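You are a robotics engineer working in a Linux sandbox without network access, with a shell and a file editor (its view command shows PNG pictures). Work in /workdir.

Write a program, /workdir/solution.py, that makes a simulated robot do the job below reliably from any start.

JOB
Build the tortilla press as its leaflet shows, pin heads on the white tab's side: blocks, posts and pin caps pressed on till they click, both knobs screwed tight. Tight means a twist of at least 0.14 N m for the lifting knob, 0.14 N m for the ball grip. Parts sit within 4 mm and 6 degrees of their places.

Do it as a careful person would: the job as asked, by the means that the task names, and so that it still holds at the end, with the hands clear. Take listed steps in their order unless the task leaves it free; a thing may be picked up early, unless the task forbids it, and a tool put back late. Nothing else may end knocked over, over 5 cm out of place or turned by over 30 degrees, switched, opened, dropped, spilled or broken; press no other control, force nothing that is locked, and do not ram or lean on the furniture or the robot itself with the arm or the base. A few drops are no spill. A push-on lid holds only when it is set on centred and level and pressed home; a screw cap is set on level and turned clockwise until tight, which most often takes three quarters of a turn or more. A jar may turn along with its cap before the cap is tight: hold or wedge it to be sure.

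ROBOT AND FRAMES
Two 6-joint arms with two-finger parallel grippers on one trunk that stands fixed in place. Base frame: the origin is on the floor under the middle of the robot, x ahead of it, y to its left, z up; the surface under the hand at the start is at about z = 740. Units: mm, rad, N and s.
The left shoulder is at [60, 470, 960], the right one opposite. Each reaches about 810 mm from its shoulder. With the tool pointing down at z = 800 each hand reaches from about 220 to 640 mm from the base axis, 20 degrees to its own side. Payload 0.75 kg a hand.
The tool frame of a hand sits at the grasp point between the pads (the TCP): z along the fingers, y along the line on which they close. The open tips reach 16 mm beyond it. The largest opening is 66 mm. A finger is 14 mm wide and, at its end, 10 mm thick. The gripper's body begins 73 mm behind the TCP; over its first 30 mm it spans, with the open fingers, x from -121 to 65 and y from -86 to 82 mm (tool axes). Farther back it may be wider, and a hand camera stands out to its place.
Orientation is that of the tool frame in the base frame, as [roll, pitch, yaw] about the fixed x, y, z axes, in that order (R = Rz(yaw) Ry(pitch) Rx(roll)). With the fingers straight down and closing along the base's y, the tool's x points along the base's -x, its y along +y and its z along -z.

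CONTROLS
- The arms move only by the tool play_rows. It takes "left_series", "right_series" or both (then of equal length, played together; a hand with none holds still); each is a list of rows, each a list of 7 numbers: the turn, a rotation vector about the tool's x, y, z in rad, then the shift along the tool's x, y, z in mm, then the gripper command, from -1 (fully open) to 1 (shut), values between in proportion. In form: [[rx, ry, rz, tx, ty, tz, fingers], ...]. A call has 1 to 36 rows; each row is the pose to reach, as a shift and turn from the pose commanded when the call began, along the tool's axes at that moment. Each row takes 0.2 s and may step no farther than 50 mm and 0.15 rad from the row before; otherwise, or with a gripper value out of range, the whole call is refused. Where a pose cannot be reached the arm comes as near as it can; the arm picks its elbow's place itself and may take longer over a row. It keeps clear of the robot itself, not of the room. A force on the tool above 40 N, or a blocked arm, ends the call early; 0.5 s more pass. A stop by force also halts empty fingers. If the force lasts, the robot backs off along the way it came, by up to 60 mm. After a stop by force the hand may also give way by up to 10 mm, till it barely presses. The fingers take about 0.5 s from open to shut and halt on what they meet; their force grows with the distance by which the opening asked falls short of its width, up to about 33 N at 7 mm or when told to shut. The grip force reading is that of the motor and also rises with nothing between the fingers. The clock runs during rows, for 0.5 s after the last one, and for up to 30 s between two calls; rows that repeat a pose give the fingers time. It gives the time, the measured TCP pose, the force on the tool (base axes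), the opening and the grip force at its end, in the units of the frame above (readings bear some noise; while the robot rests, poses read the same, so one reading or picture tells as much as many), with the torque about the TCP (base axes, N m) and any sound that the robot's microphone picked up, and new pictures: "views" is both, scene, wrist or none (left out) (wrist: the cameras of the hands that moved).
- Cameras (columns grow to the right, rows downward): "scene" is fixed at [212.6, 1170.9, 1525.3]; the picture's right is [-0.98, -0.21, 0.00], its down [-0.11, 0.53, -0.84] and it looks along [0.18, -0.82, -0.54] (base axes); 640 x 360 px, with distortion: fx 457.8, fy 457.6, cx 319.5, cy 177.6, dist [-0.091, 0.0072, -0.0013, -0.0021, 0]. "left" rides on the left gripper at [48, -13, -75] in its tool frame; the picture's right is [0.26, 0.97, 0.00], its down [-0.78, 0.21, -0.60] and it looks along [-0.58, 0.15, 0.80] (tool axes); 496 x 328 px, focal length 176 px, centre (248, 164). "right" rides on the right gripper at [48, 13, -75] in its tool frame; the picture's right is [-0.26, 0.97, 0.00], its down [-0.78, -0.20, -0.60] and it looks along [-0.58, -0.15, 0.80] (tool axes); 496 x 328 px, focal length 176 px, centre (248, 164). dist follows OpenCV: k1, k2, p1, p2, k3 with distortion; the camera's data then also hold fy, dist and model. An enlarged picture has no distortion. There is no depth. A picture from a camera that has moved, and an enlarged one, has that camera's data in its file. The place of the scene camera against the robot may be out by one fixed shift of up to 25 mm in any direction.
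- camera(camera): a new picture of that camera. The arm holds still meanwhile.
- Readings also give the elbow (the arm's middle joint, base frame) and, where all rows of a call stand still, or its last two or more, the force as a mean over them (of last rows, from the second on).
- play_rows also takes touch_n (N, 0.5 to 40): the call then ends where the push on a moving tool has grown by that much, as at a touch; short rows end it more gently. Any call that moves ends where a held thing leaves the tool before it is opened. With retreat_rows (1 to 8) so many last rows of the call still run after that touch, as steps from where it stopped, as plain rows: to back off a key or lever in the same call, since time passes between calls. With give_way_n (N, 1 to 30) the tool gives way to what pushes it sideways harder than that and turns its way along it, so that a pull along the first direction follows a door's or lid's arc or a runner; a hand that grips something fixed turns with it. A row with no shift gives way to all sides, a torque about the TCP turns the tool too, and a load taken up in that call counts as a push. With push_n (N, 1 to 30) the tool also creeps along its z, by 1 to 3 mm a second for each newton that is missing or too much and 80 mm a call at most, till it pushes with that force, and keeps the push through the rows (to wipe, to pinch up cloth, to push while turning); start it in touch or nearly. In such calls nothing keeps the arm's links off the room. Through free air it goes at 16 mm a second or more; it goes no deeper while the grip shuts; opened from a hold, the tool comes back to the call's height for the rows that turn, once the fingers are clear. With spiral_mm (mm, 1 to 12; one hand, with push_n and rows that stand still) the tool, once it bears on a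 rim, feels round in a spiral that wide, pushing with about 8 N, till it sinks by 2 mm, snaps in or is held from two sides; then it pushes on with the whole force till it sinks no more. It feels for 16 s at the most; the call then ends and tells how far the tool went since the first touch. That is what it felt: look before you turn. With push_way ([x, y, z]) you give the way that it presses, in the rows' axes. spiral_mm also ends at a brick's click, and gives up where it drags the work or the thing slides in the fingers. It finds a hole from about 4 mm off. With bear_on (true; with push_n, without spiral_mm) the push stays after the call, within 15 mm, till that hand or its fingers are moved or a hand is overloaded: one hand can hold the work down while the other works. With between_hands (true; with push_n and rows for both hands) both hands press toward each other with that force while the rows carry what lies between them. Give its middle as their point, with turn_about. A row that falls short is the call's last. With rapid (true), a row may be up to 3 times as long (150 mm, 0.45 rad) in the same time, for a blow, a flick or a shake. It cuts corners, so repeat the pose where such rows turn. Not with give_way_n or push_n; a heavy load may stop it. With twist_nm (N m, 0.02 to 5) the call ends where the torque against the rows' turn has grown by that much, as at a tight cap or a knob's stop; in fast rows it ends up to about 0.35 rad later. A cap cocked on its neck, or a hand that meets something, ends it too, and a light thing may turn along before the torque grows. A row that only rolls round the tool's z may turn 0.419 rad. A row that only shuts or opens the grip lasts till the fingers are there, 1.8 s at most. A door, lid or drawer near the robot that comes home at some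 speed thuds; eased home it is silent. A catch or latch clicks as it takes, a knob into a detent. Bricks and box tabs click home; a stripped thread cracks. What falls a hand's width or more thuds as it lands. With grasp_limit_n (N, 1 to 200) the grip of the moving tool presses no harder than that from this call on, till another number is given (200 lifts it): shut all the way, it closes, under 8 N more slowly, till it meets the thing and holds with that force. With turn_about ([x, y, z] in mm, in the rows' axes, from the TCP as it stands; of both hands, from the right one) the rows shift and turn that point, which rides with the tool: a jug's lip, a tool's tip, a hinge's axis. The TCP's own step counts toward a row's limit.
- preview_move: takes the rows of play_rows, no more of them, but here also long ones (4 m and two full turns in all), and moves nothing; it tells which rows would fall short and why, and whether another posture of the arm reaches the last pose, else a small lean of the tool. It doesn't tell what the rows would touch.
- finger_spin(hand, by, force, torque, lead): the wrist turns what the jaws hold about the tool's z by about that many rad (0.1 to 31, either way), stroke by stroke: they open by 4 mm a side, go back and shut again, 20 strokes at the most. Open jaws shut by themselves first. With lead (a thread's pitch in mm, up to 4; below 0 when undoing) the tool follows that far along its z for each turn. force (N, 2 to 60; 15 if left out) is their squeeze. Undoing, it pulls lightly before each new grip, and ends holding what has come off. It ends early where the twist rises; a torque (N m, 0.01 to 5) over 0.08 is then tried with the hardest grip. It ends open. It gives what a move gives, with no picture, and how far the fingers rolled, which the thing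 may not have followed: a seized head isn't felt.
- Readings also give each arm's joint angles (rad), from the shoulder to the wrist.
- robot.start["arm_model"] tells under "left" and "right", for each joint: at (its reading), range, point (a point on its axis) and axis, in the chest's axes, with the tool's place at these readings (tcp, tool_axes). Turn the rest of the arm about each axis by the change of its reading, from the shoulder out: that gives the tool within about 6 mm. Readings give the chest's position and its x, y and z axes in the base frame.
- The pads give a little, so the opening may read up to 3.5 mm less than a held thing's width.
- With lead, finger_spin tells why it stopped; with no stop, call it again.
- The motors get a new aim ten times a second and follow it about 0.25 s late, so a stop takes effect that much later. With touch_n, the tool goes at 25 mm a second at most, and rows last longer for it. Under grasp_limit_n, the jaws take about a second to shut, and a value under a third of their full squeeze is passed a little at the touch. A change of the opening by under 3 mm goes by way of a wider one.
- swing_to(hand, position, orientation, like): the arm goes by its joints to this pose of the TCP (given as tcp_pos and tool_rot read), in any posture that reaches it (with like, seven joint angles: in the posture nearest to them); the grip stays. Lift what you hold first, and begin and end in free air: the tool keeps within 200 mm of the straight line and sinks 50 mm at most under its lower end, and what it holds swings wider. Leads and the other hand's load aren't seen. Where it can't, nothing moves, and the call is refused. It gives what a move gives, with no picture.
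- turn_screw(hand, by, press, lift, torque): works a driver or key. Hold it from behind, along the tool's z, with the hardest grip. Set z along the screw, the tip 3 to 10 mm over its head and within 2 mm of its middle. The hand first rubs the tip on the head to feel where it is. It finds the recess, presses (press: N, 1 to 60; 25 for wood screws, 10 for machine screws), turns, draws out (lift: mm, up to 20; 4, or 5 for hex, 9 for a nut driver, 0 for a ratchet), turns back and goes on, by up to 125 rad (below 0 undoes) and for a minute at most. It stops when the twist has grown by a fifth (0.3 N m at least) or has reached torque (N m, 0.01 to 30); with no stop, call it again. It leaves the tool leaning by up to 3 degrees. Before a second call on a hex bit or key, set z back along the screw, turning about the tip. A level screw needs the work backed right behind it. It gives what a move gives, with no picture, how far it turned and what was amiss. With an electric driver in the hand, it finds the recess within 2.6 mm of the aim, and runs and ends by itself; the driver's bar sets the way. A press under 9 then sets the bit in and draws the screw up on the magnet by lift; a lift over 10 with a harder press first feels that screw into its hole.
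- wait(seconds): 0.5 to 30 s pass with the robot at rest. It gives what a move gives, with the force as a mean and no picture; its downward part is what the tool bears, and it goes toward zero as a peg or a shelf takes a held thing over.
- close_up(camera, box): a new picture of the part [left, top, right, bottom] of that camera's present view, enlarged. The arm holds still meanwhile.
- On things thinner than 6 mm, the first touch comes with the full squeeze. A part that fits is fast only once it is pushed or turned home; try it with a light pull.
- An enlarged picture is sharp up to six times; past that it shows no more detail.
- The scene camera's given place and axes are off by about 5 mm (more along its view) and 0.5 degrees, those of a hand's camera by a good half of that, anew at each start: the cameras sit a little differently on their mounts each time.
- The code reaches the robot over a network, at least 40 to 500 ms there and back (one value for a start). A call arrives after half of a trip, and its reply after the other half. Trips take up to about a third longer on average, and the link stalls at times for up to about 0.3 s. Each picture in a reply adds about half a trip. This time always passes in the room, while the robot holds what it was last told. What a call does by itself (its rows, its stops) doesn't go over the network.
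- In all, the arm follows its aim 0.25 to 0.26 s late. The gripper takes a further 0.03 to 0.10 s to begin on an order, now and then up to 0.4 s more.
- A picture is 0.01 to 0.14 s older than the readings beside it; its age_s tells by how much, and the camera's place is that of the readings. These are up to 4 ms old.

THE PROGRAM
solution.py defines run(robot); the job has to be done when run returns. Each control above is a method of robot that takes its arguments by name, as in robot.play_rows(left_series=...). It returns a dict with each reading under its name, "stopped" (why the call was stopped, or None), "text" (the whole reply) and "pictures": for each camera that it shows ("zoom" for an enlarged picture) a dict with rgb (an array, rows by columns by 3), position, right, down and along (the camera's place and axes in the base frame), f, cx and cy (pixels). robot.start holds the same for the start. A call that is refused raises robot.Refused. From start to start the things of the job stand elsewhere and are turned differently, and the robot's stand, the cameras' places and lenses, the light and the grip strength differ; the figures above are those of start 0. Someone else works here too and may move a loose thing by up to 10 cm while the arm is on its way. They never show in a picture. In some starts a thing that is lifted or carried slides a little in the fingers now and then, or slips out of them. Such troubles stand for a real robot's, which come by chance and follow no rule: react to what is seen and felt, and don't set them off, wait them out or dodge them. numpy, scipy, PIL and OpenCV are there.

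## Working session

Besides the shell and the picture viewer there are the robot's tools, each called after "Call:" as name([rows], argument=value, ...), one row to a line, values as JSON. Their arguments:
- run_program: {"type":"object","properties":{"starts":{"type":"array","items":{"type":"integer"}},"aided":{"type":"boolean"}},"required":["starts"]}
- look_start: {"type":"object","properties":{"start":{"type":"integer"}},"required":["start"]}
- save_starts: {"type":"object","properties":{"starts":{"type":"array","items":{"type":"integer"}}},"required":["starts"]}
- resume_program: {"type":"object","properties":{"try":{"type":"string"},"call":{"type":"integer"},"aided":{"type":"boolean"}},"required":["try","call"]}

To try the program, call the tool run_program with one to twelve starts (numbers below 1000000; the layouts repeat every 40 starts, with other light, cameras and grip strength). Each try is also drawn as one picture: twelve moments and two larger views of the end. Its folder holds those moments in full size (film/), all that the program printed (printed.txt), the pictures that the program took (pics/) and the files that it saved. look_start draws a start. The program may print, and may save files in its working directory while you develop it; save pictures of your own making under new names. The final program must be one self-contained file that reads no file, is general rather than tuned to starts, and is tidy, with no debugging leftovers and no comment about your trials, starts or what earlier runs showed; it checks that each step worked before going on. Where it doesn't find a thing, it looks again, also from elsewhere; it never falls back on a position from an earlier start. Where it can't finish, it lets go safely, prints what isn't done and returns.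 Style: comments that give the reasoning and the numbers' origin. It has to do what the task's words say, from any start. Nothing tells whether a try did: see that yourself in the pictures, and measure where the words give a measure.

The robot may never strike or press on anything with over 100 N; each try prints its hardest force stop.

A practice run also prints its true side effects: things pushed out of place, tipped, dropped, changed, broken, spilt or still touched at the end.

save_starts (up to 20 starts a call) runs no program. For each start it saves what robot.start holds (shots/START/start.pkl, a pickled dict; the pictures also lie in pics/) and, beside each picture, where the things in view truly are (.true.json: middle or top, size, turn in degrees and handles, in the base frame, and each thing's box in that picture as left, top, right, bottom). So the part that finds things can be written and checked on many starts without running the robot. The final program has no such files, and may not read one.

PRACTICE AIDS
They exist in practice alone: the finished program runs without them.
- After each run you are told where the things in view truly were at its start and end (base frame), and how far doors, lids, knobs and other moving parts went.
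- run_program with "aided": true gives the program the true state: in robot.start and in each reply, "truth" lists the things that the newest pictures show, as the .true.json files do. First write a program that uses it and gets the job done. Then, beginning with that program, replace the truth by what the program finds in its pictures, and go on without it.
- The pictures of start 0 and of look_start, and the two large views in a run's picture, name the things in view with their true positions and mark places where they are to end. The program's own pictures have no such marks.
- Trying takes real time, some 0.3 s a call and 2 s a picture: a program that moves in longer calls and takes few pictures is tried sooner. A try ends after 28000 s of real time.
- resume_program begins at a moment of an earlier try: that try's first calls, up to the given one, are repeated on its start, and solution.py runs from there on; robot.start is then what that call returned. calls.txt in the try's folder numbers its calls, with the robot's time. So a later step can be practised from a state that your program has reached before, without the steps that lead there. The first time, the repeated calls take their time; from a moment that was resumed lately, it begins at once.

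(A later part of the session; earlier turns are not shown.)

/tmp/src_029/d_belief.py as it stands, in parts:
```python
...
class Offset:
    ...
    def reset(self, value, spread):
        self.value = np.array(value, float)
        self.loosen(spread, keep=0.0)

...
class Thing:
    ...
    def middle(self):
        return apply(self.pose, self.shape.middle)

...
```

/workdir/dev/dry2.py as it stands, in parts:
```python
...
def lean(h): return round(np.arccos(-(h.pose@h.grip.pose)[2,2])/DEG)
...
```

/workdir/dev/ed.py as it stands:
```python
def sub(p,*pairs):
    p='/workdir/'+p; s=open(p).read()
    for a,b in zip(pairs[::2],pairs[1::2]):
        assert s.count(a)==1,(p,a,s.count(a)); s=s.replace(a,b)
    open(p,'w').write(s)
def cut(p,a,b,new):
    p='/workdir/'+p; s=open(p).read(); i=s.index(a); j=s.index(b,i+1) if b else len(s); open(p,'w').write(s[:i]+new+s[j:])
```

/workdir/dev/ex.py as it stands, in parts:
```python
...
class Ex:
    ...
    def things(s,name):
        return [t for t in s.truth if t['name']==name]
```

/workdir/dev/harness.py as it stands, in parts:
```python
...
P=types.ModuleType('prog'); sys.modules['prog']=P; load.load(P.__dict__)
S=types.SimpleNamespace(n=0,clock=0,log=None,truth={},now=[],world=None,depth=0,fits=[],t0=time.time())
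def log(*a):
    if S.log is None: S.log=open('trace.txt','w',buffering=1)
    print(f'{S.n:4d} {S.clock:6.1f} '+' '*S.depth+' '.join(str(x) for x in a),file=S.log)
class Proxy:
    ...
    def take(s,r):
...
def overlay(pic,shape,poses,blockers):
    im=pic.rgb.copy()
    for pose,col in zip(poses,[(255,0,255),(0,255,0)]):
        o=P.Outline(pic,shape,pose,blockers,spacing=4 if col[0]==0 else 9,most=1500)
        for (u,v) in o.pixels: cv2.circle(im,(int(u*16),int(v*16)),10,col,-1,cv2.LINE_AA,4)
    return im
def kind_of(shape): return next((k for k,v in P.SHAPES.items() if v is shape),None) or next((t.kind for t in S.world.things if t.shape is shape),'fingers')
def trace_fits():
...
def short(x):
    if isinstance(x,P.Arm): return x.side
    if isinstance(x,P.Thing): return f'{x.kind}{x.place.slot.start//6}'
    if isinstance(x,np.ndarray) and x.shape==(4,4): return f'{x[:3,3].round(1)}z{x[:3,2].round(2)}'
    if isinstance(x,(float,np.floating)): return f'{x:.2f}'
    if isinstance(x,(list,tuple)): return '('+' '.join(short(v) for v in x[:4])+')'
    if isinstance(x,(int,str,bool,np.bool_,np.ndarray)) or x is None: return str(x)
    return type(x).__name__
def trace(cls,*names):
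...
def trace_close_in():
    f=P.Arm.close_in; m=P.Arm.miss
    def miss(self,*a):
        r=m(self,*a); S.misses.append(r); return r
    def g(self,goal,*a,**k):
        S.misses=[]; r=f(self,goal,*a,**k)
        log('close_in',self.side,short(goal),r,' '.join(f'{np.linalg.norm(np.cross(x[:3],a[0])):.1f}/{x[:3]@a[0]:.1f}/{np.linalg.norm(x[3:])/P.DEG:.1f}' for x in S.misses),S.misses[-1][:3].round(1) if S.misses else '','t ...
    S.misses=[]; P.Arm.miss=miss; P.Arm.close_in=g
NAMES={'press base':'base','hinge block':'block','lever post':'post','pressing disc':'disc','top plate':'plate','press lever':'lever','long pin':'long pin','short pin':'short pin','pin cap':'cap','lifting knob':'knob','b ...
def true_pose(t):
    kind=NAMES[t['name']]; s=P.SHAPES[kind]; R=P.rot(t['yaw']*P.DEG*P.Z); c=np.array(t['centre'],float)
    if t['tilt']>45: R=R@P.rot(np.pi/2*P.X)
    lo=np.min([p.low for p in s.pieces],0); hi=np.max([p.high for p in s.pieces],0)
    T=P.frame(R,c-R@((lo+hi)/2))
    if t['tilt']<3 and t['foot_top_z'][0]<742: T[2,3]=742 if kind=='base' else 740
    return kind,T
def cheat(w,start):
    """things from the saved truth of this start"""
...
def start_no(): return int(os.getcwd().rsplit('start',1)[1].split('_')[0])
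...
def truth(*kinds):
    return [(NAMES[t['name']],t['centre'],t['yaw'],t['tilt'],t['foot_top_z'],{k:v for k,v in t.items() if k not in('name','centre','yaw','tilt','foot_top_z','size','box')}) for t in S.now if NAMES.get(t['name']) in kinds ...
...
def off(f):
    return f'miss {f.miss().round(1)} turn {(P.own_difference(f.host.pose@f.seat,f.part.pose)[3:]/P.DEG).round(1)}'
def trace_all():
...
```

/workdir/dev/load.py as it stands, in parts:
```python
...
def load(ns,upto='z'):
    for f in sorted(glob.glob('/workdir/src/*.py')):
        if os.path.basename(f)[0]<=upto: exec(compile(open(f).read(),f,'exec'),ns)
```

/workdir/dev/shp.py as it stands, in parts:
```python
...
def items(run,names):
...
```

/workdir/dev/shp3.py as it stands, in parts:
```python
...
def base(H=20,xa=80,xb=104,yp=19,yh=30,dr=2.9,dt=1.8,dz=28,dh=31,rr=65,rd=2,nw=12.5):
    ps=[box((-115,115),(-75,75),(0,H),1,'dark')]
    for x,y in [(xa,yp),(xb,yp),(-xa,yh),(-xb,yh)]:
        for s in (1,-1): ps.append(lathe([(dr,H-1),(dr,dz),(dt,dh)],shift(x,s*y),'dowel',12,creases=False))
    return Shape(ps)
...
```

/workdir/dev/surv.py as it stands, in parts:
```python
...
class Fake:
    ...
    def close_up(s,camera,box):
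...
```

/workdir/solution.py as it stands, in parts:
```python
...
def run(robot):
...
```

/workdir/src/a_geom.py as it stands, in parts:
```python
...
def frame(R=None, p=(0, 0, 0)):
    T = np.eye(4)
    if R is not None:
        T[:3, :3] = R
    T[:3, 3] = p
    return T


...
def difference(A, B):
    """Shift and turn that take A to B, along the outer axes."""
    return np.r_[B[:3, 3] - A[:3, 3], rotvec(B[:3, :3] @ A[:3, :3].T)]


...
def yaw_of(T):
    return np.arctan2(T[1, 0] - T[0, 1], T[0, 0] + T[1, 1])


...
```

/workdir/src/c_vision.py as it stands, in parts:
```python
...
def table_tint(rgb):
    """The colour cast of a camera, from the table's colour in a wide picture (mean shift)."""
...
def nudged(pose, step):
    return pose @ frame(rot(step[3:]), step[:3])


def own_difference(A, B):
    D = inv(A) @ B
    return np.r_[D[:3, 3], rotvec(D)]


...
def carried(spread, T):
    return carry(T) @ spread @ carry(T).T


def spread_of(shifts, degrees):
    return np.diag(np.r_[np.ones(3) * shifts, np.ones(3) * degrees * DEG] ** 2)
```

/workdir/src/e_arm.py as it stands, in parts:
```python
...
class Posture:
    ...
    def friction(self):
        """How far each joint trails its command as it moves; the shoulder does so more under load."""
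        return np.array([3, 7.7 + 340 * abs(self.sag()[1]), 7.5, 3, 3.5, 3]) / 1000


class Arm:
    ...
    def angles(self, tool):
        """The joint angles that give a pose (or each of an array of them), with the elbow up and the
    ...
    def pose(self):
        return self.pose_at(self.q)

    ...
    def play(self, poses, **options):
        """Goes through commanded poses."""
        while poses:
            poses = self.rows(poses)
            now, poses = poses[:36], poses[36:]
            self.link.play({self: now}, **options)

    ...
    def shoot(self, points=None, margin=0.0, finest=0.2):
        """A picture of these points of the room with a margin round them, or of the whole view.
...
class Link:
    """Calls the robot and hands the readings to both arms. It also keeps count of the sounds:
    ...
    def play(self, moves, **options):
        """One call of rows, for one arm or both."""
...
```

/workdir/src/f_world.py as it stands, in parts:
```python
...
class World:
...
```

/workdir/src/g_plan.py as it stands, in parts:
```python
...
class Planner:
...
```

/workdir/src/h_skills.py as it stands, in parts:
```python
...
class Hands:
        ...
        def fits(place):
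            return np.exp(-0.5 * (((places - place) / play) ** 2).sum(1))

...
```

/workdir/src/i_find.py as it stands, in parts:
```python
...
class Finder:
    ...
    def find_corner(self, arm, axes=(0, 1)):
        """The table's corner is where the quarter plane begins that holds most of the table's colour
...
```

```bash
cd /workdir; cat dev/harness.py dev/mock.py dev/load.py dev/ed.py tr.sh; cat dev/prog.py
```

```text
"""Development harness: loads src/ as module prog, traces it, and keeps checkpoints."""
import sys,os,types,time,pickle,glob,functools,traceback
sys.path[:0]=['/workdir/dev','/workdir']
import numpy as np, cv2, load
cv2.setNumThreads(1)
np.set_printoptions(precision=2,suppress=True,linewidth=220)
P=types.ModuleType('prog'); sys.modules['prog']=P; load.load(P.__dict__)
S=types.SimpleNamespace(n=0,clock=0,log=None,truth={},now=[],world=None,depth=0,fits=[],t0=time.time())
def log(*a):
    if S.log is None: S.log=open('trace.txt','w',buffering=1)
    print(f'{S.n:4d} {S.clock:6.1f} '+' '*S.depth+' '.join(str(x) for x in a),file=S.log)
class Proxy:
    def __init__(s,robot): s.r=robot; s.start=robot.start; s.Refused=robot.Refused; s.take(robot.start)
    def take(s,r):
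        S.clock=r.get('clock',S.clock)
        if r.get('truth'):
            S.now=r['truth']
            held=[a.held.kind for a in S.world.arms if a.held] if S.world else []
            for t in r['truth']:
                key=t['name'],tuple(t['centre']); old=S.truth.get(key)
                if S.world and t['name'] in NAMES and NAMES[t['name']] not in held and (old is None and any(k[0]==key[0] for k in S.truth) or old and old['tilt']!=t['tilt']):
                    log('   truth',NAMES[t['name']],t['centre'],t['yaw'],t['tilt'],t['foot_top_z'])
                S.truth[key]=t
    def __getattr__(s,name):
        f=getattr(s.r,name)
        def call(**k):
            S.n+=1; r=f(**k); s.take(r)
            extra=[l for l in r['text'].split('\n') if l and not l.startswith(('left_','right_','clock','chest','truth','left joints allow','right joints allow'))] if 'clock' in r else []
            if extra or name not in('play_rows','close_up'): log('  >',name,{a:b for a,b in k.items() if 'series' not in a},' | '.join(extra)[:400])
            return r
        return call
def overlay(pic,shape,poses,blockers):
    im=pic.rgb.copy()
    for pose,col in zip(poses,[(255,0,255),(0,255,0)]):
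        o=P.Outline(pic,shape,pose,blockers,spacing=4 if col[0]==0 else 9,most=1500)
        for (u,v) in o.pixels: cv2.circle(im,(int(u*16),int(v*16)),10,col,-1,cv2.LINE_AA,4)
    return im
def kind_of(shape): return next((k for k,v in P.SHAPES.items() if v is shape),None) or next((t.kind for t in S.world.things if t.shape is shape),'fingers')
def trace_fits():
    shoot=P.Arm.shoot
    def shoot2(self,*a,**k):
        p=shoot(self,*a,**k); p.n=S.n; p.tint=self.tint; p.side=self.side; return p
    P.Arm.shoot=shoot2
    fit=P.World.fit; init=P.Fit.__init__
    def init2(self,pictures,shape,guess,spread,blockers=(),**k):
        init(self,pictures,shape,guess,spread,blockers,**k); S.last=(self,pictures,shape,guess,spread,blockers)
    P.Fit.__init__=init2
    def report(found):
        f,pics,shape,guess,spread,bl=S.last; kind=kind_of(shape); d=P.own_difference(guess,f.pose)
        log(f'fit {kind} {"ok" if found else "FAIL"} sup {f.support:.2f} sur {f.surprise:.1f} n {f.count} d {d[:3].round(1)} {(d[3:]/P.DEG).round(1)} sd {np.sqrt(np.diag(f.spread))[:3]} {(np.sqrt(np.diag(f.spread))[3:]/P.DEG).round(1)}')
        os.makedirs('ov',exist_ok=True)
        for p in pics: cv2.imwrite(f'ov/{p.n:04d}_{kind.replace(" ","")}.jpg',overlay(p,shape,[guess,f.pose],bl)[...,::-1])
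        S.fits.append(dict(kind=kind,pics=[(p.n,p.tint,p.side) for p in pics],guess=guess,pose=f.pose,spread=spread,found=found,support=f.support,gap=[a.gap for a in S.world.arms if a.side==pics[0].side][0],bl=[(kind_of(s),T) for s,T in bl[:1]]+[(kind_of(s),T) for s,T in bl[1:] if kind_of(s)!='fingers']))
    for name in ('fit','find_fingers'):
        def wrap(f):
            def g(self,*a,**k):
                S.last=None; r=f(self,*a,**k)
                if S.last: report(r)
                return r
            return g
        setattr(P.World,name,wrap(getattr(P.World,name)))
def short(x):
    if isinstance(x,P.Arm): return x.side
    if isinstance(x,P.Thing): return f'{x.kind}{x.place.slot.start//6}'
    if isinstance(x,np.ndarray) and x.shape==(4,4): return f'{x[:3,3].round(1)}z{x[:3,2].round(2)}'
    if isinstance(x,(float,np.floating)): return f'{x:.2f}'
    if isinstance(x,(list,tuple)): return '('+' '.join(short(v) for v in x[:4])+')'
    if isinstance(x,(int,str,bool,np.bool_,np.ndarray)) or x is None: return str(x)
    return type(x).__name__
def trace(cls,*names):
    for name in names:
        if not hasattr(cls,name): continue
        def wrap(f,name):
            def g(self,*a,**k):
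                log(name,short(self) if isinstance(self,P.Arm) else '',*map(short,a),*[f'{x}={short(y)}' for x,y in k.items()]); S.depth+=1
                try: r=f(self,*a,**k)
                except Exception as e: log('!!',repr(e)[:200]); raise
                finally: S.depth-=1
                if r is not None and r is not True: log(' =',short(r))
                return r
            return g
        setattr(cls,name,wrap(getattr(cls,name),name))
def trace_close_in():
    f=P.Arm.close_in; m=P.Arm.miss
    def miss(self,*a):
        r=m(self,*a); S.misses.append(r); return r
    def g(self,goal,*a,**k):
        S.misses=[]; r=f(self,goal,*a,**k)
        log('close_in',self.side,short(goal),r,' '.join(f'{np.linalg.norm(np.cross(x[:3],a[0])):.1f}/{x[:3]@a[0]:.1f}/{np.linalg.norm(x[3:])/P.DEG:.1f}' for x in S.misses),S.misses[-1][:3].round(1) if S.misses else '','trim',(self.trims[self.ways,range(6)]*1000).round(0),'F',self.force); return r
    S.misses=[]; P.Arm.miss=miss; P.Arm.close_in=g
NAMES={'press base':'base','hinge block':'block','lever post':'post','pressing disc':'disc','top plate':'plate','press lever':'lever','long pin':'long pin','short pin':'short pin','pin cap':'cap','lifting knob':'knob','ball grip':'ball','pin rest':'rest'}
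def true_pose(t):
    kind=NAMES[t['name']]; s=P.SHAPES[kind]; R=P.rot(t['yaw']*P.DEG*P.Z); c=np.array(t['centre'],float)
    if t['tilt']>45: R=R@P.rot(np.pi/2*P.X)
    lo=np.min([p.low for p in s.pieces],0); hi=np.max([p.high for p in s.pieces],0)
    T=P.frame(R,c-R@((lo+hi)/2))
    if t['tilt']<3 and t['foot_top_z'][0]<742: T[2,3]=742 if kind=='base' else 740
    return kind,T
def cheat(w,start):
    """things from the saved truth of this start"""
    import json
    d={}
    for c in ('scene','left','right'):
        for t in json.load(open(f'/workdir/shots/{start}/pics/000_{c}.true.json'))['things']: d[t['name'],tuple(t['centre'])]=t
    d.update(S.truth)
    for t in d.values():
        if t['name'] in NAMES and (t['centre'][1]<500 or t['name'] in('top plate','pressing disc')):
            kind,T=true_pose(t); w.add(kind,T,P.carried(P.spread_of([2,2,.4],[.2,.2,2] if t['tilt']<45 else [.5,.5,2]),P.frame(T[:3,:3])))
    rest=w.all('rest')[0]
    for t in w.all('cap')+w.all('long pin')+w.all('short pin'):
        v=P.inv(rest.pose)@t.pose; x=v[0,3]
        pose={'cap':P.shift(17 if x<34 else 51,-7.5,17),'long pin':P.shift(-51,-33,18),'short pin':P.shift(-17,-33,18)}[t.kind]@P.ACROSS
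        t.holder=rest; t.place.reset(pose,P.spread_of([.7,.7,1.5],[1.5,1,.1]))
def start_no(): return int(os.getcwd().rsplit('start',1)[1].split('_')[0])
def finish():
    pickle.dump(S.fits,open('fits.pkl','wb')); pickle.dump(getattr(S,'moves',[]),open('moves.pkl','wb')); print('calls',S.n,'clock',S.clock,'real',round(time.time()-S.t0),'cpu',round(time.process_time()))
def checkpoint(obj,name=''):
    w=S.world; r=w.link.robot; rep=w.link.reply; w.link.robot=None; w.link.reply=None
    pickle.dump(obj,open(f'ck_{S.n}.pkl','wb')); w.link.robot=r; w.link.reply=rep; log('== checkpoint',S.n,name)
def restore(robot,run,n):
    obj=pickle.load(open(f'/workdir/runs/{run}/ck_{n}.pkl','rb')); w=S.world=getattr(obj,'world',obj)
    w.link.robot=Proxy(robot); w.link.reply=robot.start; S.n=n; return obj
def snap(arm,name,points=None,margin=30):
    p=arm.shoot(points,margin); os.makedirs('ov',exist_ok=True); cv2.imwrite(f'ov/{S.n:04d}_{name}.jpg',p.rgb[...,::-1]); return p
def truth(*kinds):
    return [(NAMES[t['name']],t['centre'],t['yaw'],t['tilt'],t['foot_top_z'],{k:v for k,v in t.items() if k not in('name','centre','yaw','tilt','foot_top_z','size','box')}) for t in S.now if NAMES.get(t['name']) in kinds]
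def state(arm):
    c=arm.angles(arm.command); f=arm.angles(arm.felt_command); r=arm.link.reply
    return f"F {arm.force.round(1)} inst {r[arm.side+'_wrist_force']} T {r[arm.side+'_torque']} cmd-q-sag {((c-arm.q-P.Posture(arm,arm.q).sag())*1000).round(0)} felt-cmd {((f-c)*1000).round(0)} gap {arm.gap}"
def off(f):
    return f'miss {f.miss().round(1)} turn {(P.own_difference(f.host.pose@f.seat,f.part.pose)[3:]/P.DEG).round(1)}'
def trace_all():
    trace_fits(); trace_close_in(); trace(P.World,'travel'); trace(P.Hands,'grasp','let_go','set_down','enter','line_up','true_up','reach','screw'); trace(P.Job,'thread','push_home','slide_press','slide_true')
    S.moves=[]; play=P.Arm.play
    def play2(self,poses,**k):
        q0=self.q; c=self.angles(np.array([self.command]+self.rows(poses))); r=play(self,poses,**k)
        S.moves.append(dict(n=S.n,side=self.side,q0=q0,q=self.q,cmd=c,load=self.load and self.load.kind,ok=r,opt=k,F=self.force,strain=self.strain,by=sys._getframe(1).f_code.co_name)); return r
    P.Arm.play=play2
    g=P.Arm.glide
    def glide(self,goal,*a,**k):
        r=g(self,goal,*a,**k); f=getattr(S,'fitting',None)
        log('glide',self.side,short(goal),r,'left',P.difference(self.pose,goal)[:3].round(1),'F',self.force,off(f) if f and f.arm is self and f.part is self.held else ''); return r
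    P.Arm.glide=glide
    i=P.Fitting.__init__
    def init(self,*a,**k): i(self,*a,**k); S.fitting=self
    P.Fitting.__init__=init
    lp=P.Link.play
    def lplay(self,moves,**k):
        r=lp(self,moves,**k); by=[x.name for x in traceback.extract_stack()]; f=getattr(S,'fitting',None)
        if len(moves)>1: log('both',[(a.side,a.force,a.pose[:3,3].round(1)) for a in moves],off(f))
        elif 'screw' in by or 'roll' in by:
            a=next(iter(moves)); log('roll q6',round(a.q[5],3),'cmd',round(a.angles(a.command)[5],3),'twist',round(a.twist,2),'gap',a.gap,'z',a.pose[2,3].round(1),'F',a.force)
        return r
    P.Link.play=lplay
    lv=P.Hands.leave
    def leave(self,f,*a,**k): lv(self,f,*a,**k); log('left',f.part.kind,off(f),truth(f.part.kind,'base'))
    P.Hands.leave=leave
    sf=P.Arm.set_fingers
    def set_fingers(self,o,*a,**k): sf(self,o,*a,**k); log('fingers',self.side,round(o,1),'gap',self.gap)
    P.Arm.set_fingers=set_fingers
    pl=P.Planner.plan
    def plan(self,part,*a,**k):
        t=time.process_time(); r=pl(self,part,*a,**k); lean=lambda h:round(np.arccos(min(1,-(h.pose@h.grip.pose)[2,2]))/P.DEG)
        log('plan',short(part),r[0].arm.side,'width',r[0].grip.width,'slant'*(r[0].grip is not r[0].grip.square),f'{r[0].cost:.1f}/{lean(r[0])} > {r[1].cost:.1f}/{lean(r[1])}',short(r[1].pose),r[2],f'cpu {time.process_time()-t:.1f}'); return r
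    P.Planner.plan=plan
def collect(w):
    """survey poses, with mosaics from which close-ups can be made offline"""
    data=[]; L,R=w.arms; robot=w.link.robot
    for arm,x,y in ((L,350,110),(L,570,110),(L,570,390),(L,350,390),(R,350,110),(R,350,-110),(R,570,-110)):
        w.park(w.other(arm)); lean=(0 if x<450 else 20)*P.DEG
        Rm=P.DOWN@P.rot(-lean*P.Y); sight=P.unit([-np.sin(13*P.DEG),0,np.cos(13*P.DEG)])
        tool=P.frame(Rm,np.array([x,y,740])-Rm@(arm.mount.value[:3,3]+330*sight))
        log('view',arm.side,short(tool),arm.effort(tool)); w.travel(arm,tool); reply={k:v for k,v in w.link.reply.items() if k!='pictures'}
        pics=[robot.close_up(camera=arm.side,box=b) for b in [[0,0,496,328]]+[[124*i,82*j,124*i+124,82*j+82] for j in (0,1) for i in range(4)]]
        data.append(dict(side=arm.side,target=(x,y),reply=reply,pics=[p['pictures']['zoom'] for p in pics],truth=pics[0].get('truth')))
    pickle.dump(dict(start=robot.start,views=data),open('survey.pkl','wb'))
"""A kinematic stand-in for the robot, with perfect sight: finds slips of the pen and planning failures."""
import sys; sys.path.insert(0,'/workdir/dev')
from harness import *
from prog import *
from scipy.spatial.transform import Rotation
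class Mock:
    Refused=Exception
    def __init__(s,n): s.start=pickle.load(open(f'/workdir/shots/{n}/start.pkl','rb')); s.r={k:v for k,v in s.start.items() if k!='pictures'}; s.cmd={}; s.done=set(); s.turned=0; s.width=0
    def play_rows(s,**k):
        r=dict(s.r,text='',stopped=None); f=getattr(S,'fitting',None)
        for a in S.world.arms:
            rows=k.get(a.side+'_series')
            if not rows: continue
            assert len(rows)<=36; R=np.array([[0]*6+[0]]+rows)
            T=[nudged(a.command,np.r_[x[3:6],x[:3]]) for x in R]
            for A,B in zip(T,T[1:]):
                d=own_difference(A,B); assert np.linalg.norm(d[:3])<=50 and (np.linalg.norm(d[3:])<=.15 or np.abs(d[:5]).max()<1e-4 and abs(d[5])<.419),d
            c=a.angles(T[-1]); q=c-a.sag(c); q=c-a.sag(q)-(2*a.ways-1)*Posture(a,q).friction(); t=Posture(a,q).tool
            if not np.isfinite(a.effort(t)) and (a.angles(t)[2]<.25 or abs(a.angles(t)[5])>3.1): log('OUT OF REACH',a.side,t[:3,3],q)
            r[a.side+'_tcp_pos']=t[:3,3]; r[a.side+'_tool_rot']=Rotation.from_matrix(t[:3,:3]).as_euler('xyz')
            names=[x.name for x in traceback.extract_stack()]
            if 'grasp' in names and 'set_fingers' in names: s.width=S.take.grip.width-.5
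            r[a.side+'_finger_gap']=a.opening if a.opening else (s.width if a.held or 'grasp' in names or 'screw' in names else 0)
            r[a.side+'_torque']=[0,0,0]
            if 'screw' in names:
                if 'twist_nm' in k: s.turned+=abs(R[-1][2])
                if s.turned>19: r[a.side+'_torque']=[0,0,.3]
            else: s.turned=0
        if f and f.part not in s.done and f.arm.held is f.part and (f.part.kind in('block','post') and f.short()<2 or sum('series' in x for x in k)==2): s.done.add(f.part); r['text']='heard: snap'
        r['clock']=s.r['clock']+.2*len(next(v for x,v in k.items() if 'series' in x))+.6; s.r=r; return r
if __name__=='__main__':
    trace_all(); World.see=lambda *a,**k:True; World.find_fingers=lambda *a:True
    g=Hands.grasp
    def grasp(self,part,take): S.take=take; return g(self,part,take)
    Hands.grasp=grasp
    os.makedirs('/tmp/mock',exist_ok=True)
    for n in map(int,sys.argv[1:]):
        S.truth={}; S.world=None; S.n=0; S.log=open(f'/tmp/mock/{n}.txt','w',buffering=1); S.fitting=None; t=time.time()
        J=Job(Proxy(Mock(n))); w=S.world=J.world; cheat(w,n); J.base=w.all('base')[0]
        try:
            for name,f,*a in J.steps(): log('#### step',name); f(*a)
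            print(n,'ok',S.n,round(S.clock),'cpu',round(time.time()-t))
        except Exception: print(n,name); traceback.print_exc(limit=-4)
"""Loads the source sections into one namespace, as the built program has them."""
import glob,os
def source(upto='z'):
    return '\n\n'.join(open(f).read() for f in sorted(glob.glob('/workdir/src/*.py')) if os.path.basename(f)[0]<=upto)
def load(ns,upto='z'):
    for f in sorted(glob.glob('/workdir/src/*.py')):
        if os.path.basename(f)[0]<=upto: exec(compile(open(f).read(),f,'exec'),ns)
def sub(p,*pairs):
    p='/workdir/'+p; s=open(p).read()
    for a,b in zip(pairs[::2],pairs[1::2]):
        assert s.count(a)==1,(p,a,s.count(a)); s=s.replace(a,b)
    open(p,'w').write(s)
def cut(p,a,b,new):
    p='/workdir/'+p; s=open(p).read(); i=s.index(a); j=s.index(b,i+1) if b else len(s); open(p,'w').write(s[:i]+new+s[j:])
#!/bin/bash
# compact trace: tr.sh run first last  (F=1: all fits)
awk -v a=${2:-0} -v b=${3:-99999} '$1>=a && $1<=b' runs/$1/trace.txt | { if [ -z "$F" ]; then grep -Ev "fit .* ok sup .* sur [0-2]\.|  = |pick |line_up|let_go|fetch |leave "; else cat; fi; } | sed -E 's/^ *([0-9]+) +[0-9.]+ /\1 /; s/ sd \[.*//; s/ trim \[[^]]*\]//; s/\]z\[[^]]*\]/]/g; s/ True//; s/ +/ /g; s/\[ /[/g; s/ \]/]/g; s/\. / /g; s/\.\]/]/g; s/\.0([],])/\1/g; s/, \{\}//g; s/, /,/g' | cut -c1-${W:-200}cat: dev/prog.py: No such file or directory
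```

```bash
cd /workdir/dev; cat surv.py; python3 - <<'E'
from ed import *
cut('dev/harness.py','def trace_fits():','def short(x):','''def trace_fits():
    enl=P.Arm.enlarge
    def enl2(self,*a,**k):
        p=enl(self,*a,**k); p.n=S.n; p.tint=self.tint; p.side=self.side; return p
    P.Arm.enlarge=enl2
    init=P.Fit.__init__
    def init2(self,pictures,shape,guess,spread,blockers=(),*a,**k):
        init(self,pictures,shape,guess,spread,blockers,*a,**k); self.args=(pictures,shape,guess,spread,blockers); S.last=self
    P.Fit.__init__=init2
    def report(f,found,what):
        pics,shape,guess,spread,bl=f.args; kind=what.kind if what else 'fingers'; d=P.own_difference(guess,f.pose)
        log(f'fit {kind} {found} sup {f.support:.2f} sur {f.surprise:.1f} det {f.details:.2f} n {f.count} d {d[:3].round(1)} {(d[3:]/P.DEG).round(1)} sd {np.sqrt(np.diag(f.spread))[:3]} {(np.sqrt(np.diag(f.spread))[3:]/P.DEG).round(1)}')
        os.makedirs('ov',exist_ok=True)
        for p in pics: cv2.imwrite(f'ov/{p.n:04d}_{kind.replace(" ","")}.jpg',overlay(p,shape,[guess,f.pose],bl)[...,::-1])
        S.fits.append(dict(kind=kind,pics=[(p.n,p.tint,p.side) for p in pics],guess=guess,pose=f.pose,spread=spread,found=found,support=f.support,gap=[a.gap for a in S.world.arms if a.side==pics[0].side][0],bl=[(kind_of(s),T) for s,T in bl[:1]]+[(kind_of(s),T) for s,T in bl[1:] if kind_of(s)!='fingers']))
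    for name in ('see','find_fingers','best_of'):
        def wrap(f,name):
            def g(self,*a,**k):
                S.last=None; r=f(self,*a,**k); what=a[1] if len(a)>1 else None
                if name=='best_of': report(r[1],f'best {r[0]}/{len(a[4])}',what)
                elif S.last: report(S.last,'ok' if r else 'FAIL',what)
                return r
            return g
        setattr(P.World,name,wrap(getattr(P.World,name),name))
''')
cut('dev/harness.py','def cheat(w,start):','def start_no()','''def cheat(J,start):
    """things from the saved truth of this start"""
    import json
    d={}; w,F=J.world,J.finder
    for c in ('scene','left','right'):
        for t in json.load(open(f'/workdir/shots/{start}/pics/000_{c}.true.json'))['things']: d[t['name'],tuple(t['centre'])]=t
    d.update(S.truth)
    for t in d.values():
        if t['name'] in NAMES and NAMES[t['name']] in P.KIT:
            kind,T=true_pose(t); thing=next(x for x in F.missing if x.kind==kind); F.missing.remove(thing); w.things.append(thing)
            thing.place.reset(T,P.carried(P.spread_of([2,2,.4],[.2,.2,2]),P.frame(T[:3,:3])))
    w.things+=F.riders; F.riders=[]; assert not F.missing,[x.kind for x in F.missing]
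''')
cut('dev/harness.py','def trace_all():',None,'''def trace_all():
    trace_fits(); trace_close_in(); trace(P.World,'travel','overlook'); trace(P.Hands,'grasp','let_go','set_down','enter','line_up','true_up','reach','screw','withdraw'); trace(P.Job,'thread','push_home','slide_press','slide_true','recover','look_again','review','press_again')
    trace(P.Finder,'search','lose'); trace(P.Planner,'stroke','slide')
    S.moves=[]; play=P.Arm.play
    def play2(self,poses,**k):
        q0=self.q; c=self.angles(np.array([self.command]+self.rows(poses))); r=play(self,poses,**k)
        S.moves.append(dict(n=S.n,side=self.side,q0=q0,q=self.q,cmd=c,load=self.load and self.load.kind,ok=r,opt=k,F=self.force,strain=self.strain,by=sys._getframe(1).f_code.co_name)); return r
    P.Arm.play=play2
    g=P.Arm.glide
    def glide(self,goal,*a,**k):
        r=g(self,goal,*a,**k); f=self.fitting
        log('glide',self.side,short(goal),'left',P.difference(self.pose,goal)[:3].round(1),'F',self.force,off(f) if f and f.part is self.held else ''); return r
    P.Arm.glide=glide
    lp=P.Link.play
    def lplay(self,moves,**k):
        r=lp(self,moves,**k); by=[x.name for x in traceback.extract_stack()]
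        if len(moves)>1: log('both',[(a.side,a.force,a.pose[:3,3].round(1)) for a in moves],*[off(a.fitting) for a in moves if a.held])
        elif 'tighten' in by or 'roll' in by:
            a=next(iter(moves)); log('roll q6',round(a.q[5],3),'cmd',round(a.angles(a.command)[5],3),'twist',round(a.twist,2),'gap',a.gap,'z',a.pose[2,3].round(1),'F',a.force)
        return r
    P.Link.play=lplay
    lv=P.Hands.leave
    def leave(self,f,*a,**k): lv(self,f,*a,**k); log('left',f.part.kind,off(f),truth(f.part.kind,'base'))
    P.Hands.leave=leave
    sf=P.Arm.set_fingers
    def set_fingers(self,o,*a,**k): sf(self,o,*a,**k); log('fingers',self.side,round(o,1),'gap',self.gap)
    P.Arm.set_fingers=set_fingers
    pl=P.Planner.plan
    def plan(self,part,*a,**k):
        t=time.process_time(); r=pl(self,part,*a,**k); lean=lambda h:round(np.arccos(min(1,-(h.pose@h.grip.pose)[2,2]))/P.DEG)
        log('plan',short(part),r[0].arm.side,'width',r[0].grip.width,'slant'*(r[0].grip is not r[0].grip.square),f'{r[0].cost:.1f}/{lean(r[0])} > {r[1].cost:.1f}/{lean(r[1])}',short(r[1].pose),r[2],f'cpu {time.process_time()-t:.1f}'); return r
    P.Planner.plan=plan
    for name in ('survey','upright','disc','plate','pin','knob','lever','cap','finish'):
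        def wrap(f,name):
            def g(self,*a):
                log('#### step',name,*a)
                try: f(self,*a)
                except Exception as e: log('#### TROUBLE',repr(e),' < '.join(f'{x.name}:{x.lineno}' for x in traceback.extract_tb(e.__traceback__)[::-1] if 'src' in x.filename)); raise
                if name=='survey': log('corner',self.world.corner); errors()
            return g
        setattr(P.Job,name,wrap(getattr(P.Job,name),name))
    ji=P.Job.__init__
    def jinit(self,r): ji(self,r); S.job=self; S.world=self.world
    P.Job.__init__=jinit
    cf=P.Finder.confirm
    def confirm(self,arm,thing,*a):
        r=cf(self,arm,thing,*a)
        if r: log('FOUND',thing.kind,thing.middle.round(1),short(thing.pose),'yaw',round(P.yaw_of(thing.pose)/P.DEG,1))
        return r
    P.Finder.confirm=confirm
def errors():
    for t in S.world.things:
        c=[true_pose(x)[1] for x in S.truth.values() if NAMES.get(x['name'])==t.kind]
        if c and t.holder is None:
            T=min(c,key=lambda T:np.linalg.norm(T[:3,3]-t.pose[:3,3])); log('  error',t.kind,(t.pose[:3,3]-T[:3,3]).round(1),round(P.wrap(P.yaw_of(t.pose)-P.yaw_of(T),np.pi)/P.DEG,1))
''')
E
cat > mock.py <<'E'
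"""A kinematic stand-in for the robot, with perfect sight: finds slips of the pen and planning failures."""
import sys; sys.path.insert(0,'/workdir/dev')
from harness import *
from prog import *
from scipy.spatial.transform import Rotation
class Refused(Exception): pass
class Mock:
    Refused=Refused
    def __init__(s,n): s.start=pickle.load(open(f'/workdir/shots/{n}/start.pkl','rb')); s.r={k:v for k,v in s.start.items() if k!='pictures'}; s.cmd={}; s.done=set(); s.turned=0; s.width=0
    def play_rows(s,**k):
        r=dict(s.r,text='',stopped=None)
        for a in S.world.arms:
            rows=k.get(a.side+'_series')
            if not rows: continue
            assert len(rows)<=36; R=np.array([[0]*6+[0]]+rows)
            T=[nudged(a.command,np.r_[x[3:6],x[:3]]) for x in R]
            for A,B in zip(T,T[1:]):
                d=own_difference(A,B); assert np.linalg.norm(d[:3])<=50 and (np.linalg.norm(d[3:])<=.15 or np.abs(d[:5]).max()<1e-4 and abs(d[5])<.419),d
            c=a.angles(T[-1]); q=c-a.sag(c); q=c-a.sag(q)-(2*a.ways-1)*Posture(a,q).friction(); t=Posture(a,q).tool
            for x in T:
                c=a.angles(x)
                if c[2]<.25 or abs(c[5])>3.1 or abs(c[3])>2.05 or c[4]>2.2: log('OUT OF REACH',a.side,x[:3,3],c); break
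            r[a.side+'_tcp_pos']=t[:3,3]; r[a.side+'_tool_rot']=Rotation.from_matrix(t[:3,:3]).as_euler('xyz')
            names=[x.name for x in traceback.extract_stack()]
            r[a.side+'_finger_gap']=a.opening if a.opening else (S.take.grip.width-.5 if a.held or 'grasp' in names or 'screw' in names else 0)
            r[a.side+'_torque']=[0,0,0]; r[a.side+'_wrist_force']=[0,0,0]
            if 'screw' in names:
                if 'twist_nm' in k: s.turned+=abs(R[-1][2])
                if s.turned>19: r[a.side+'_torque']=[0,0,.3]
            else: s.turned=0
            f=a.fitting
            if f and f.part not in s.done and a.held is f.part and (f.part.kind in('block','post') and f.short()<2 or sum('series' in x for x in k)==2): s.done.add(f.part); r['text']='heard: snap'
        r['clock']=s.r['clock']+.2*len(next(v for x,v in k.items() if 'series' in x))+.6; s.r=r; return r
def corner_of(n):
    import json
    return np.array(json.load(open('/workdir/dev/corners.json'))[str(n)],float)
if __name__=='__main__':
    World.see=lambda *a,**k:True; World.find_fingers=lambda *a:True
    def survey(J): cheat(J,n); J.world.corner[:]=corner_of(n); J.surveyed=True
    Job.survey=survey; trace_all()
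    g=Hands.straddle
    def straddle(self,part,take): S.take=take; return g(self,part,take)
    Hands.straddle=straddle
    os.makedirs('/tmp/mock',exist_ok=True)
    for n in map(int,sys.argv[1:]):
        S.truth={}; S.world=None; S.n=0; S.log=open(f'/tmp/mock/{n}.txt','w',buffering=1); t=time.time()
        try: run(Proxy(Mock(n))); print(n,S.n,round(S.clock),'cpu',round(time.time()-t),flush=True)
        except Exception: print(n); traceback.print_exc(limit=-5)
E
cat an42.py; cat an41.py
```

```text
"""offline test of the finder on recorded surveys"""
from harness import *
import harness
from prog import *
class Fake:
    def __init__(s,d): s.start=d['start']; s.view=None; s.n=0
    def close_up(s,camera,box):
        s.n+=1; v=s.view; w=v['pics'][0]
        if 'big' not in v:
            big=cv2.resize(w['rgb'],None,fx=4,fy=4,interpolation=cv2.INTER_CUBIC)
            for k,p in enumerate(v['pics'][1:]): big[328*(k//4):328*(k//4+1),496*(k%4):496*(k%4+1)]=p['rgb']
            v['big']=big
        z=496/(box[2]-box[0]); k=z/4; big=v['big']
        if k<0.9: big=cv2.GaussianBlur(big,(0,0),0.4/k)
        M=np.array([[k,0,-box[0]*z+(k-1)/2],[0,k,-box[1]*z+(k-1)/2]])
        p=dict(w,rgb=cv2.warpAffine(big,M,(496,328),flags=cv2.INTER_LINEAR),f=w['f']*z,cx=(w['cx']-box[0])*z,cy=(w['cy']-box[1])*z)
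        return dict(pictures=dict(zoom=p),text='')
bo=World.best_of; fi=Fit.__init__
def init(self,*a,**k): fi(self,*a,**k); S.all.append(self)
Fit.__init__=init; S.all=[]
def best_of(self,arm,thing,shape,picture,guesses):
    S.all=[]; k,fit=bo(self,arm,thing,shape,picture,guesses)
    if V: print('   confirm',thing.kind,(arm.eye@fit.pose)[:3,3].round(0),[(round(f.support,2),round(float(f.details),2),f.count,round(f.surprise,1)) for f in S.all]); S.ims.append(overlay(picture,shape,[inv(arm.eye)@guesses[k][0],fit.pose],self.blockers(arm,thing))); S.lab.append(f'{thing.kind} {fit.support:.2f}')
    return k,fit
World.best_of=best_of
V=os.environ.get('V')
for run in sys.argv[1:]:
    d=pickle.load(open(f'/workdir/runs/{run}/survey.pkl','rb')); R=Fake(d); w=S.world=World(R); F=Finder(w); S.ims=[]; S.lab=[]; t=time.time(); done=set(); truth={}
    for i in (0,5,6,1,2,3):
        v=R.view=d['views'][i]; arm=w.arms[v['side']=='right']
        for a in w.arms: a.read(v['reply'])
        for x in v['truth']: truth[x['name'],tuple(x['centre'])]=x
        if V: print('view',v['side'],v['target'])
        if i==0: F.get_ready(arm); F.find_corner(arm); cs=[w.corner.copy()]; F.scan(arm,[F.base]); F.find_corner(arm); cs+=[w.corner.copy()]
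        if i==5: F.get_ready(arm); w.see(arm,F.base)
        F.scan(arm,F.missing)
        if i==5: F.find_corner(arm,[1]); print('corner',*cs,w.corner)
    T=[true_pose(x) for x in truth.values() if x['name'] in NAMES and x['centre'][1]<500]; out=[]
    for th in w.things:
        c=[(np.linalg.norm(apply(p,th.shape.middle)-th.middle),p) for k,p in T if k==th.kind]
        if not c: out.append(f'{th.kind} ?'); continue
        e,p=min(c,key=lambda x:x[0]); a=wrap(yaw_of(th.pose)-yaw_of(p),np.pi if th.kind in('block','post') else 2*np.pi)/DEG
        if th.kind not in('cap','long pin','short pin'): out.append(f'{th.kind} {e:.0f}'+('' if th.kind in ROUND else f'/{a:.0f}')+('' if lies_well(th) else ' LAY'))
    print(run,'missing',[m.kind for m in F.missing],'|','; '.join(out),'| pics',R.n,f'cpu {time.time()-t:.0f}')
    sys.path.insert(0,'/workdir'); from mont import mont
    if V: mont(S.ims[:24],'/tmp/m.png',6,0.6,S.lab)
"""lever stud position"""
from harness import *
from prog import *
src=open('surv.py').read(); exec(src[src.index('class Fake'):src.index('bo=World')])
for run in sys.argv[1:]:
    d=pickle.load(open(f'/workdir/runs/{run}/survey.pkl','rb')); R=Fake(d); w=S.world=World(R); truth={}
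    for v in d['views']:
        for x in v['truth']: truth[x['name'],tuple(x['centre'])]=x
    for x in truth.values():
        if x['name'] in NAMES and x['centre'][1]<500:
            k,T=true_pose(x)
            if k in('lever',): w.things.append(Thing(w.belief,k,T,spread_of(1,.3)))
    L=w.all('lever')[0]
    for v in d['views']:
        R.view=v; arm=w.arms[v['side']=='right']
        if v['target'][0]!=570: continue
        for a in w.arms: a.read(v['reply'])
        arm.tint=table_tint(arm.shoot().rgb); w.find_fingers(arm)
        if not(w.see(arm,L) and w.see(arm,L)): continue
        p=arm.shoot(apply(L.pose,[(-100,0,15)]),25,finest=.01); T=inv(arm.eye)@L.pose; bl=w.blockers(arm,L)
        f=Fit([p],Shape(L.shape.pieces[:1]),T,carried(spread_of([1,1,.3],.1),shift(100,0,0)),bl); T=f.pose
        g=Fit([p],Shape([lathe([(3,0),(3,10.8),(2.2,11.8)],colour='steel',sides=12,creases=False)]),T@shift(-98.5,0,20),spread_of([2,2,.1],.05),bl)
        print(run,v['side'],v['target'],round(f.support,2),round(g.support,2),g.count,(inv(T)@g.pose)[:3,3],np.sqrt(np.diag(g.spread))[:2])
"""lever ends, enlarged"""
from harness import *
from prog import *
src=open('surv.py').read(); exec(src[src.index('class Fake'):src.index('bo=World')])
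sys.path.insert(0,'/workdir'); from mont import mont
ims=[]; lab=[]
for run in sys.argv[1:]:
    d=pickle.load(open(f'/workdir/runs/{run}/survey.pkl','rb')); R=Fake(d); w=S.world=World(R); truth={}
    for v in d['views']:
        for x in v['truth']: truth[x['name'],tuple(x['centre'])]=x
    for x in truth.values():
        if x['name'] in NAMES and x['centre'][1]<500:
            k,T=true_pose(x)
            if k=='lever': print(x)
            if k in('base','lever'): w.things.append(Thing(w.belief,k,T,spread_of(1,.3)))
    L=w.all('lever')[0]
    for v in d['views']:
        R.view=v; arm=w.arms[v['side']=='right']
        if v['target']!=(570,110): continue
        for a in w.arms: a.read(v['reply'])
        arm.tint=table_tint(arm.shoot().rgb); w.find_fingers(arm); print(w.see(arm,L),w.see(arm,L))
        for x in(-100,100):
            p=arm.shoot(apply(L.pose,[(x,0,15)]),25,finest=.01); T=inv(arm.eye)@L.pose
            ims+=[p.rgb,overlay(p,L.shape,[T,T],[])]; lab+=[run,'']
mont(ims,'/tmp/m.png',4,0.9,lab)
```

```bash
cd /workdir; python3 - <<'E'
import json
for n in range(20):
    d={}
    for c in ('scene','left','right'):
        for t in json.load(open(f'shots/{n}/pics/000_{c}.true.json'))['things']: d[t['name'],tuple(t['centre'])]=t
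    if n==0: print(sorted(d))
    from_names={'press base','hinge block','lever post','pressing disc','top plate','press lever','long pin','short pin','pin cap','lifting knob','ball grip','pin rest'}
    print(n,[(k) for k in d if k[0] not in from_names], json.load(open(f'shots/{n}/pics/000_scene.json'))['position'])
E
```

```text
[('ball grip', (429.0, -183.0, 759.0)), ('hinge block', (449.0, -32.0, 753.0)), ('hinge block', (651.0, -144.0, 753.0)), ('lever post', (306.0, -100.0, 773.0)), ('lever post', (401.0, -62.0, 773.0)), ('lifting knob', (358.0, -156.0, 750.0)), ('long pin', (533.0, -49.0, 758.0)), ('pin cap', (529.0, -150.0, 757.0)), ('pin cap', (529.0, -116.0, 757.0)), ('pin rest', (529.0, -99.0, 748.0)), ('press base', (390.0, 134.0, 756.0)), ('press lever', (555.0, 131.0, 756.0)), ('pressing disc', (525.0, 363.0, 751.0)), ('short pin', (522.0, -83.0, 758.0)), ('top plate', (347.0, 360.0, 759.0))]
0 [] [212.6, 1170.9, 1525.3]
1 [('tortilla press leaflet', (776.0, 173.0, 873.0))] [24.7, 62.8, 2094.8]
2 [] [198.9, 867.4, 1391.0]
3 [] [-220.9, -342.8, 1348.6]
4 [] [217.2, -584.3, 1340.1]
5 [] [206.0, -487.4, 1481.1]
6 [('tortilla press leaflet', (751.0, 120.0, 873.0))] [157.2, -550.4, 1432.7]
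7 [] [242.6, -576.9, 1333.3]
8 [('tortilla press leaflet', (781.0, 82.0, 873.0))] [-51.4, 1146.9, 1510.4]
9 [] [-134.2, 1003.3, 1503.6]
10 [] [274.5, 764.8, 1374.3]
11 [] [211.1, -616.6, 1334.4]
12 [('tortilla press leaflet', (719.0, 113.0, 873.0))] [145.5, -612.7, 1390.7]
13 [] [252.3, 21.7, 1755.4]
14 [('tortilla press leaflet', (754.0, 178.0, 873.0))] [96.5, 327.3, 1699.0]
15 [('tortilla press leaflet', (722.0, 187.0, 873.0))] [4.0, 1082.5, 1554.3]
16 [('tortilla press leaflet', (767.0, 180.0, 873.0))] [36.7, 838.7, 1378.9]
17 [('tortilla press leaflet', (765.0, 26.0, 873.0))] [69.2, 786.5, 1376.3]
18 [] [101.8, 973.7, 1341.5]
19 [] [330.3, -575.3, 1362.3]
```

```bash
cd /workdir/dev; python3 - <<'E'
from ed import *
cut('dev/mock.py','def corner_of(n):',"if __name__",'''    def close_up(s,camera,box): return dict(pictures=dict(zoom=s.start['pictures'][camera]),text='')
''')
sub('dev/mock.py','J.world.corner[:]=corner_of(n); J.surveyed=True',"a=J.world.arms[1]; a.tint=table_tint(a.shoot().rgb); J.finder.find_corner(a); print('corner',J.world.corner,'base',J.base.pose[:2,3]); J.surveyed=True")
E
(timeout 550 python3 mock.py 0 1 2 3 > /tmp/m0.txt 2>&1 &  timeout 550 python3 mock.py 12 13 14 15 > /tmp/m1.txt 2>&1; wait); cat /tmp/m0.txt /tmp/m1.txt
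```

```text
Traceback (most recent call last):
  File "/workdir/src/k_job.py", line 330, in slide_press
    plan = self.planner.slide(base, plate, [self.cappings[kind] for kind in PIN_LENGTH if kind not in self.caps])
  File "/workdir/dev/harness.py", line 77, in g
    try: r=f(self,*a,**k)
           ~^^^^^^^^^^^^^
  File "/workdir/src/g_plan.py", line 283, in slide
    costs = sum(capping.costs(poses).min((1, 2)) for capping in cappings)
  File "/workdir/src/g_plan.py", line 283, in <genexpr>
    costs = sum(capping.costs(poses).min((1, 2)) for capping in cappings)
                ~~~~~~~~~~~~~~~~~~~~~~~~^^^^^^^^
ValueError: zero-size array to reduction operation minimum which has no identity
corner [ 245. -254.] base [390. 134.]
0
corner [ 305. -239.] base [401. 105.]
press block 1 on: the block didn't get to the right hand
press block 1 on: the block didn't get to the right hand
press block 1 on: the block didn't get to the right hand
press block 1 on: the block didn't get to the right hand
press block 1 on: the block didn't get to the right hand
press block 1 on: the block didn't get to the right hand
press block 1 on: the block didn't get to the right hand
press block 1 on: the block didn't get to the right hand
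Not done: press block 1 on; press block 2 on; press post 1 on; press post 2 on; lay the disc in; lay the plate on; push the long pin in; screw the lifting knob tight; lay the lever between the posts; push the short pin in; cap the long pin; cap the short pin; screw the ball grip tight; set plate and lever straight
1 568 1026 cpu 111
Traceback (most recent call last):
  File "/workdir/src/k_job.py", line 330, in slide_press
    plan = self.planner.slide(base, plate, [self.cappings[kind] for kind in PIN_LENGTH if kind not in self.caps])
  File "/workdir/dev/harness.py", line 77, in g
    try: r=f(self,*a,**k)
           ~^^^^^^^^^^^^^
  File "/workdir/src/g_plan.py", line 283, in slide
    costs = sum(capping.costs(poses).min((1, 2)) for capping in cappings)
  File "/workdir/src/g_plan.py", line 283, in <genexpr>
    costs = sum(capping.costs(poses).min((1, 2)) for capping in cappings)
                ~~~~~~~~~~~~~~~~~~~~~~~~^^^^^^^^
ValueError: zero-size array to reduction operation minimum which has no identity
corner [ 245. -227.] base [405.  98.]
2
corner [ 248. -245.] base [406. 100.]
push the long pin in: the long pin didn't get to the right hand
push the long pin in: the long pin didn't get to the right hand
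push the long pin in: the long pin didn't get to the right hand
push the long pin in: the long pin didn't get to the right hand
push the long pin in: the long pin didn't get to the right hand
push the long pin in: the long pin didn't get to the right hand
push the long pin in: the long pin didn't get to the right hand
push the long pin in: the long pin has slid in the fingers
clearing the right hand: there is no room to put the long pin down
Not done: push the long pin in; screw the lifting knob tight; lay the lever between the posts; push the short pin in; cap the long pin; cap the short pin; screw the ball grip tight; set plate and lever straight
3 709 1345 cpu 94
Traceback (most recent call last):
  File "/workdir/src/k_job.py", line 330, in slide_press
    plan = self.planner.slide(base, plate, [self.cappings[kind] for kind in PIN_LENGTH if kind not in self.caps])
  File "/workdir/dev/harness.py", line 77, in g
    try: r=f(self,*a,**k)
           ~^^^^^^^^^^^^^
  File "/workdir/src/g_plan.py", line 283, in slide
    costs = sum(capping.costs(poses).min((1, 2)) for capping in cappings)
  File "/workdir/src/g_plan.py", line 283, in <genexpr>
    costs = sum(capping.costs(poses).min((1, 2)) for capping in cappings)
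                ~~~~~~~~~~~~~~~~~~~~~~~~^^^^^^^^
ValueError: zero-size array to reduction operation minimum which has no identity
Traceback (most recent call last):
  File "/workdir/src/k_job.py", line 330, in slide_press
    plan = self.planner.slide(base, plate, [self.cappings[kind] for kind in PIN_LENGTH if kind not in self.caps])
  File "/workdir/dev/harness.py", line 77, in g
    try: r=f(self,*a,**k)
           ~^^^^^^^^^^^^^
  File "/workdir/src/g_plan.py", line 283, in slide
    costs = sum(capping.costs(poses).min((1, 2)) for capping in cappings)
  File "/workdir/src/g_plan.py", line 283, in <genexpr>
    costs = sum(capping.costs(poses).min((1, 2)) for capping in cappings)
                ~~~~~~~~~~~~~~~~~~~~~~~~^^^^^^^^
ValueError: zero-size array to reduction operation minimum which has no identity
Traceback (most recent call last):
  File "/workdir/src/k_job.py", line 330, in slide_press
    plan = self.planner.slide(base, plate, [self.cappings[kind] for kind in PIN_LENGTH if kind not in self.caps])
  File "/workdir/dev/harness.py", line 77, in g
    try: r=f(self,*a,**k)
           ~^^^^^^^^^^^^^
  File "/workdir/src/g_plan.py", line 283, in slide
    costs = sum(capping.costs(poses).min((1, 2)) for capping in cappings)
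  File "/workdir/src/g_plan.py", line 283, in <genexpr>
    costs = sum(capping.costs(poses).min((1, 2)) for capping in cappings)
                ~~~~~~~~~~~~~~~~~~~~~~~~^^^^^^^^
ValueError: zero-size array to reduction operation minimum which has no identity
Traceback (most recent call last):
  File "/workdir/src/k_job.py", line 330, in slide_press
    plan = self.planner.slide(base, plate, [self.cappings[kind] for kind in PIN_LENGTH if kind not in self.caps])
  File "/workdir/dev/harness.py", line 77, in g
    try: r=f(self,*a,**k)
           ~^^^^^^^^^^^^^
  File "/workdir/src/g_plan.py", line 283, in slide
    costs = sum(capping.costs(poses).min((1, 2)) for capping in cappings)
  File "/workdir/src/g_plan.py", line 283, in <genexpr>
    costs = sum(capping.costs(poses).min((1, 2)) for capping in cappings)
                ~~~~~~~~~~~~~~~~~~~~~~~~^^^^^^^^
ValueError: zero-size array to reduction operation minimum which has no identity
corner [ 200. -308.] base [352.  48.]
12
corner [ 281. -206.] base [379. 157.]
13
corner [ 233. -131.] base [353. 224.]
14
corner [ 215. -224.] base [352. 147.]
15
```

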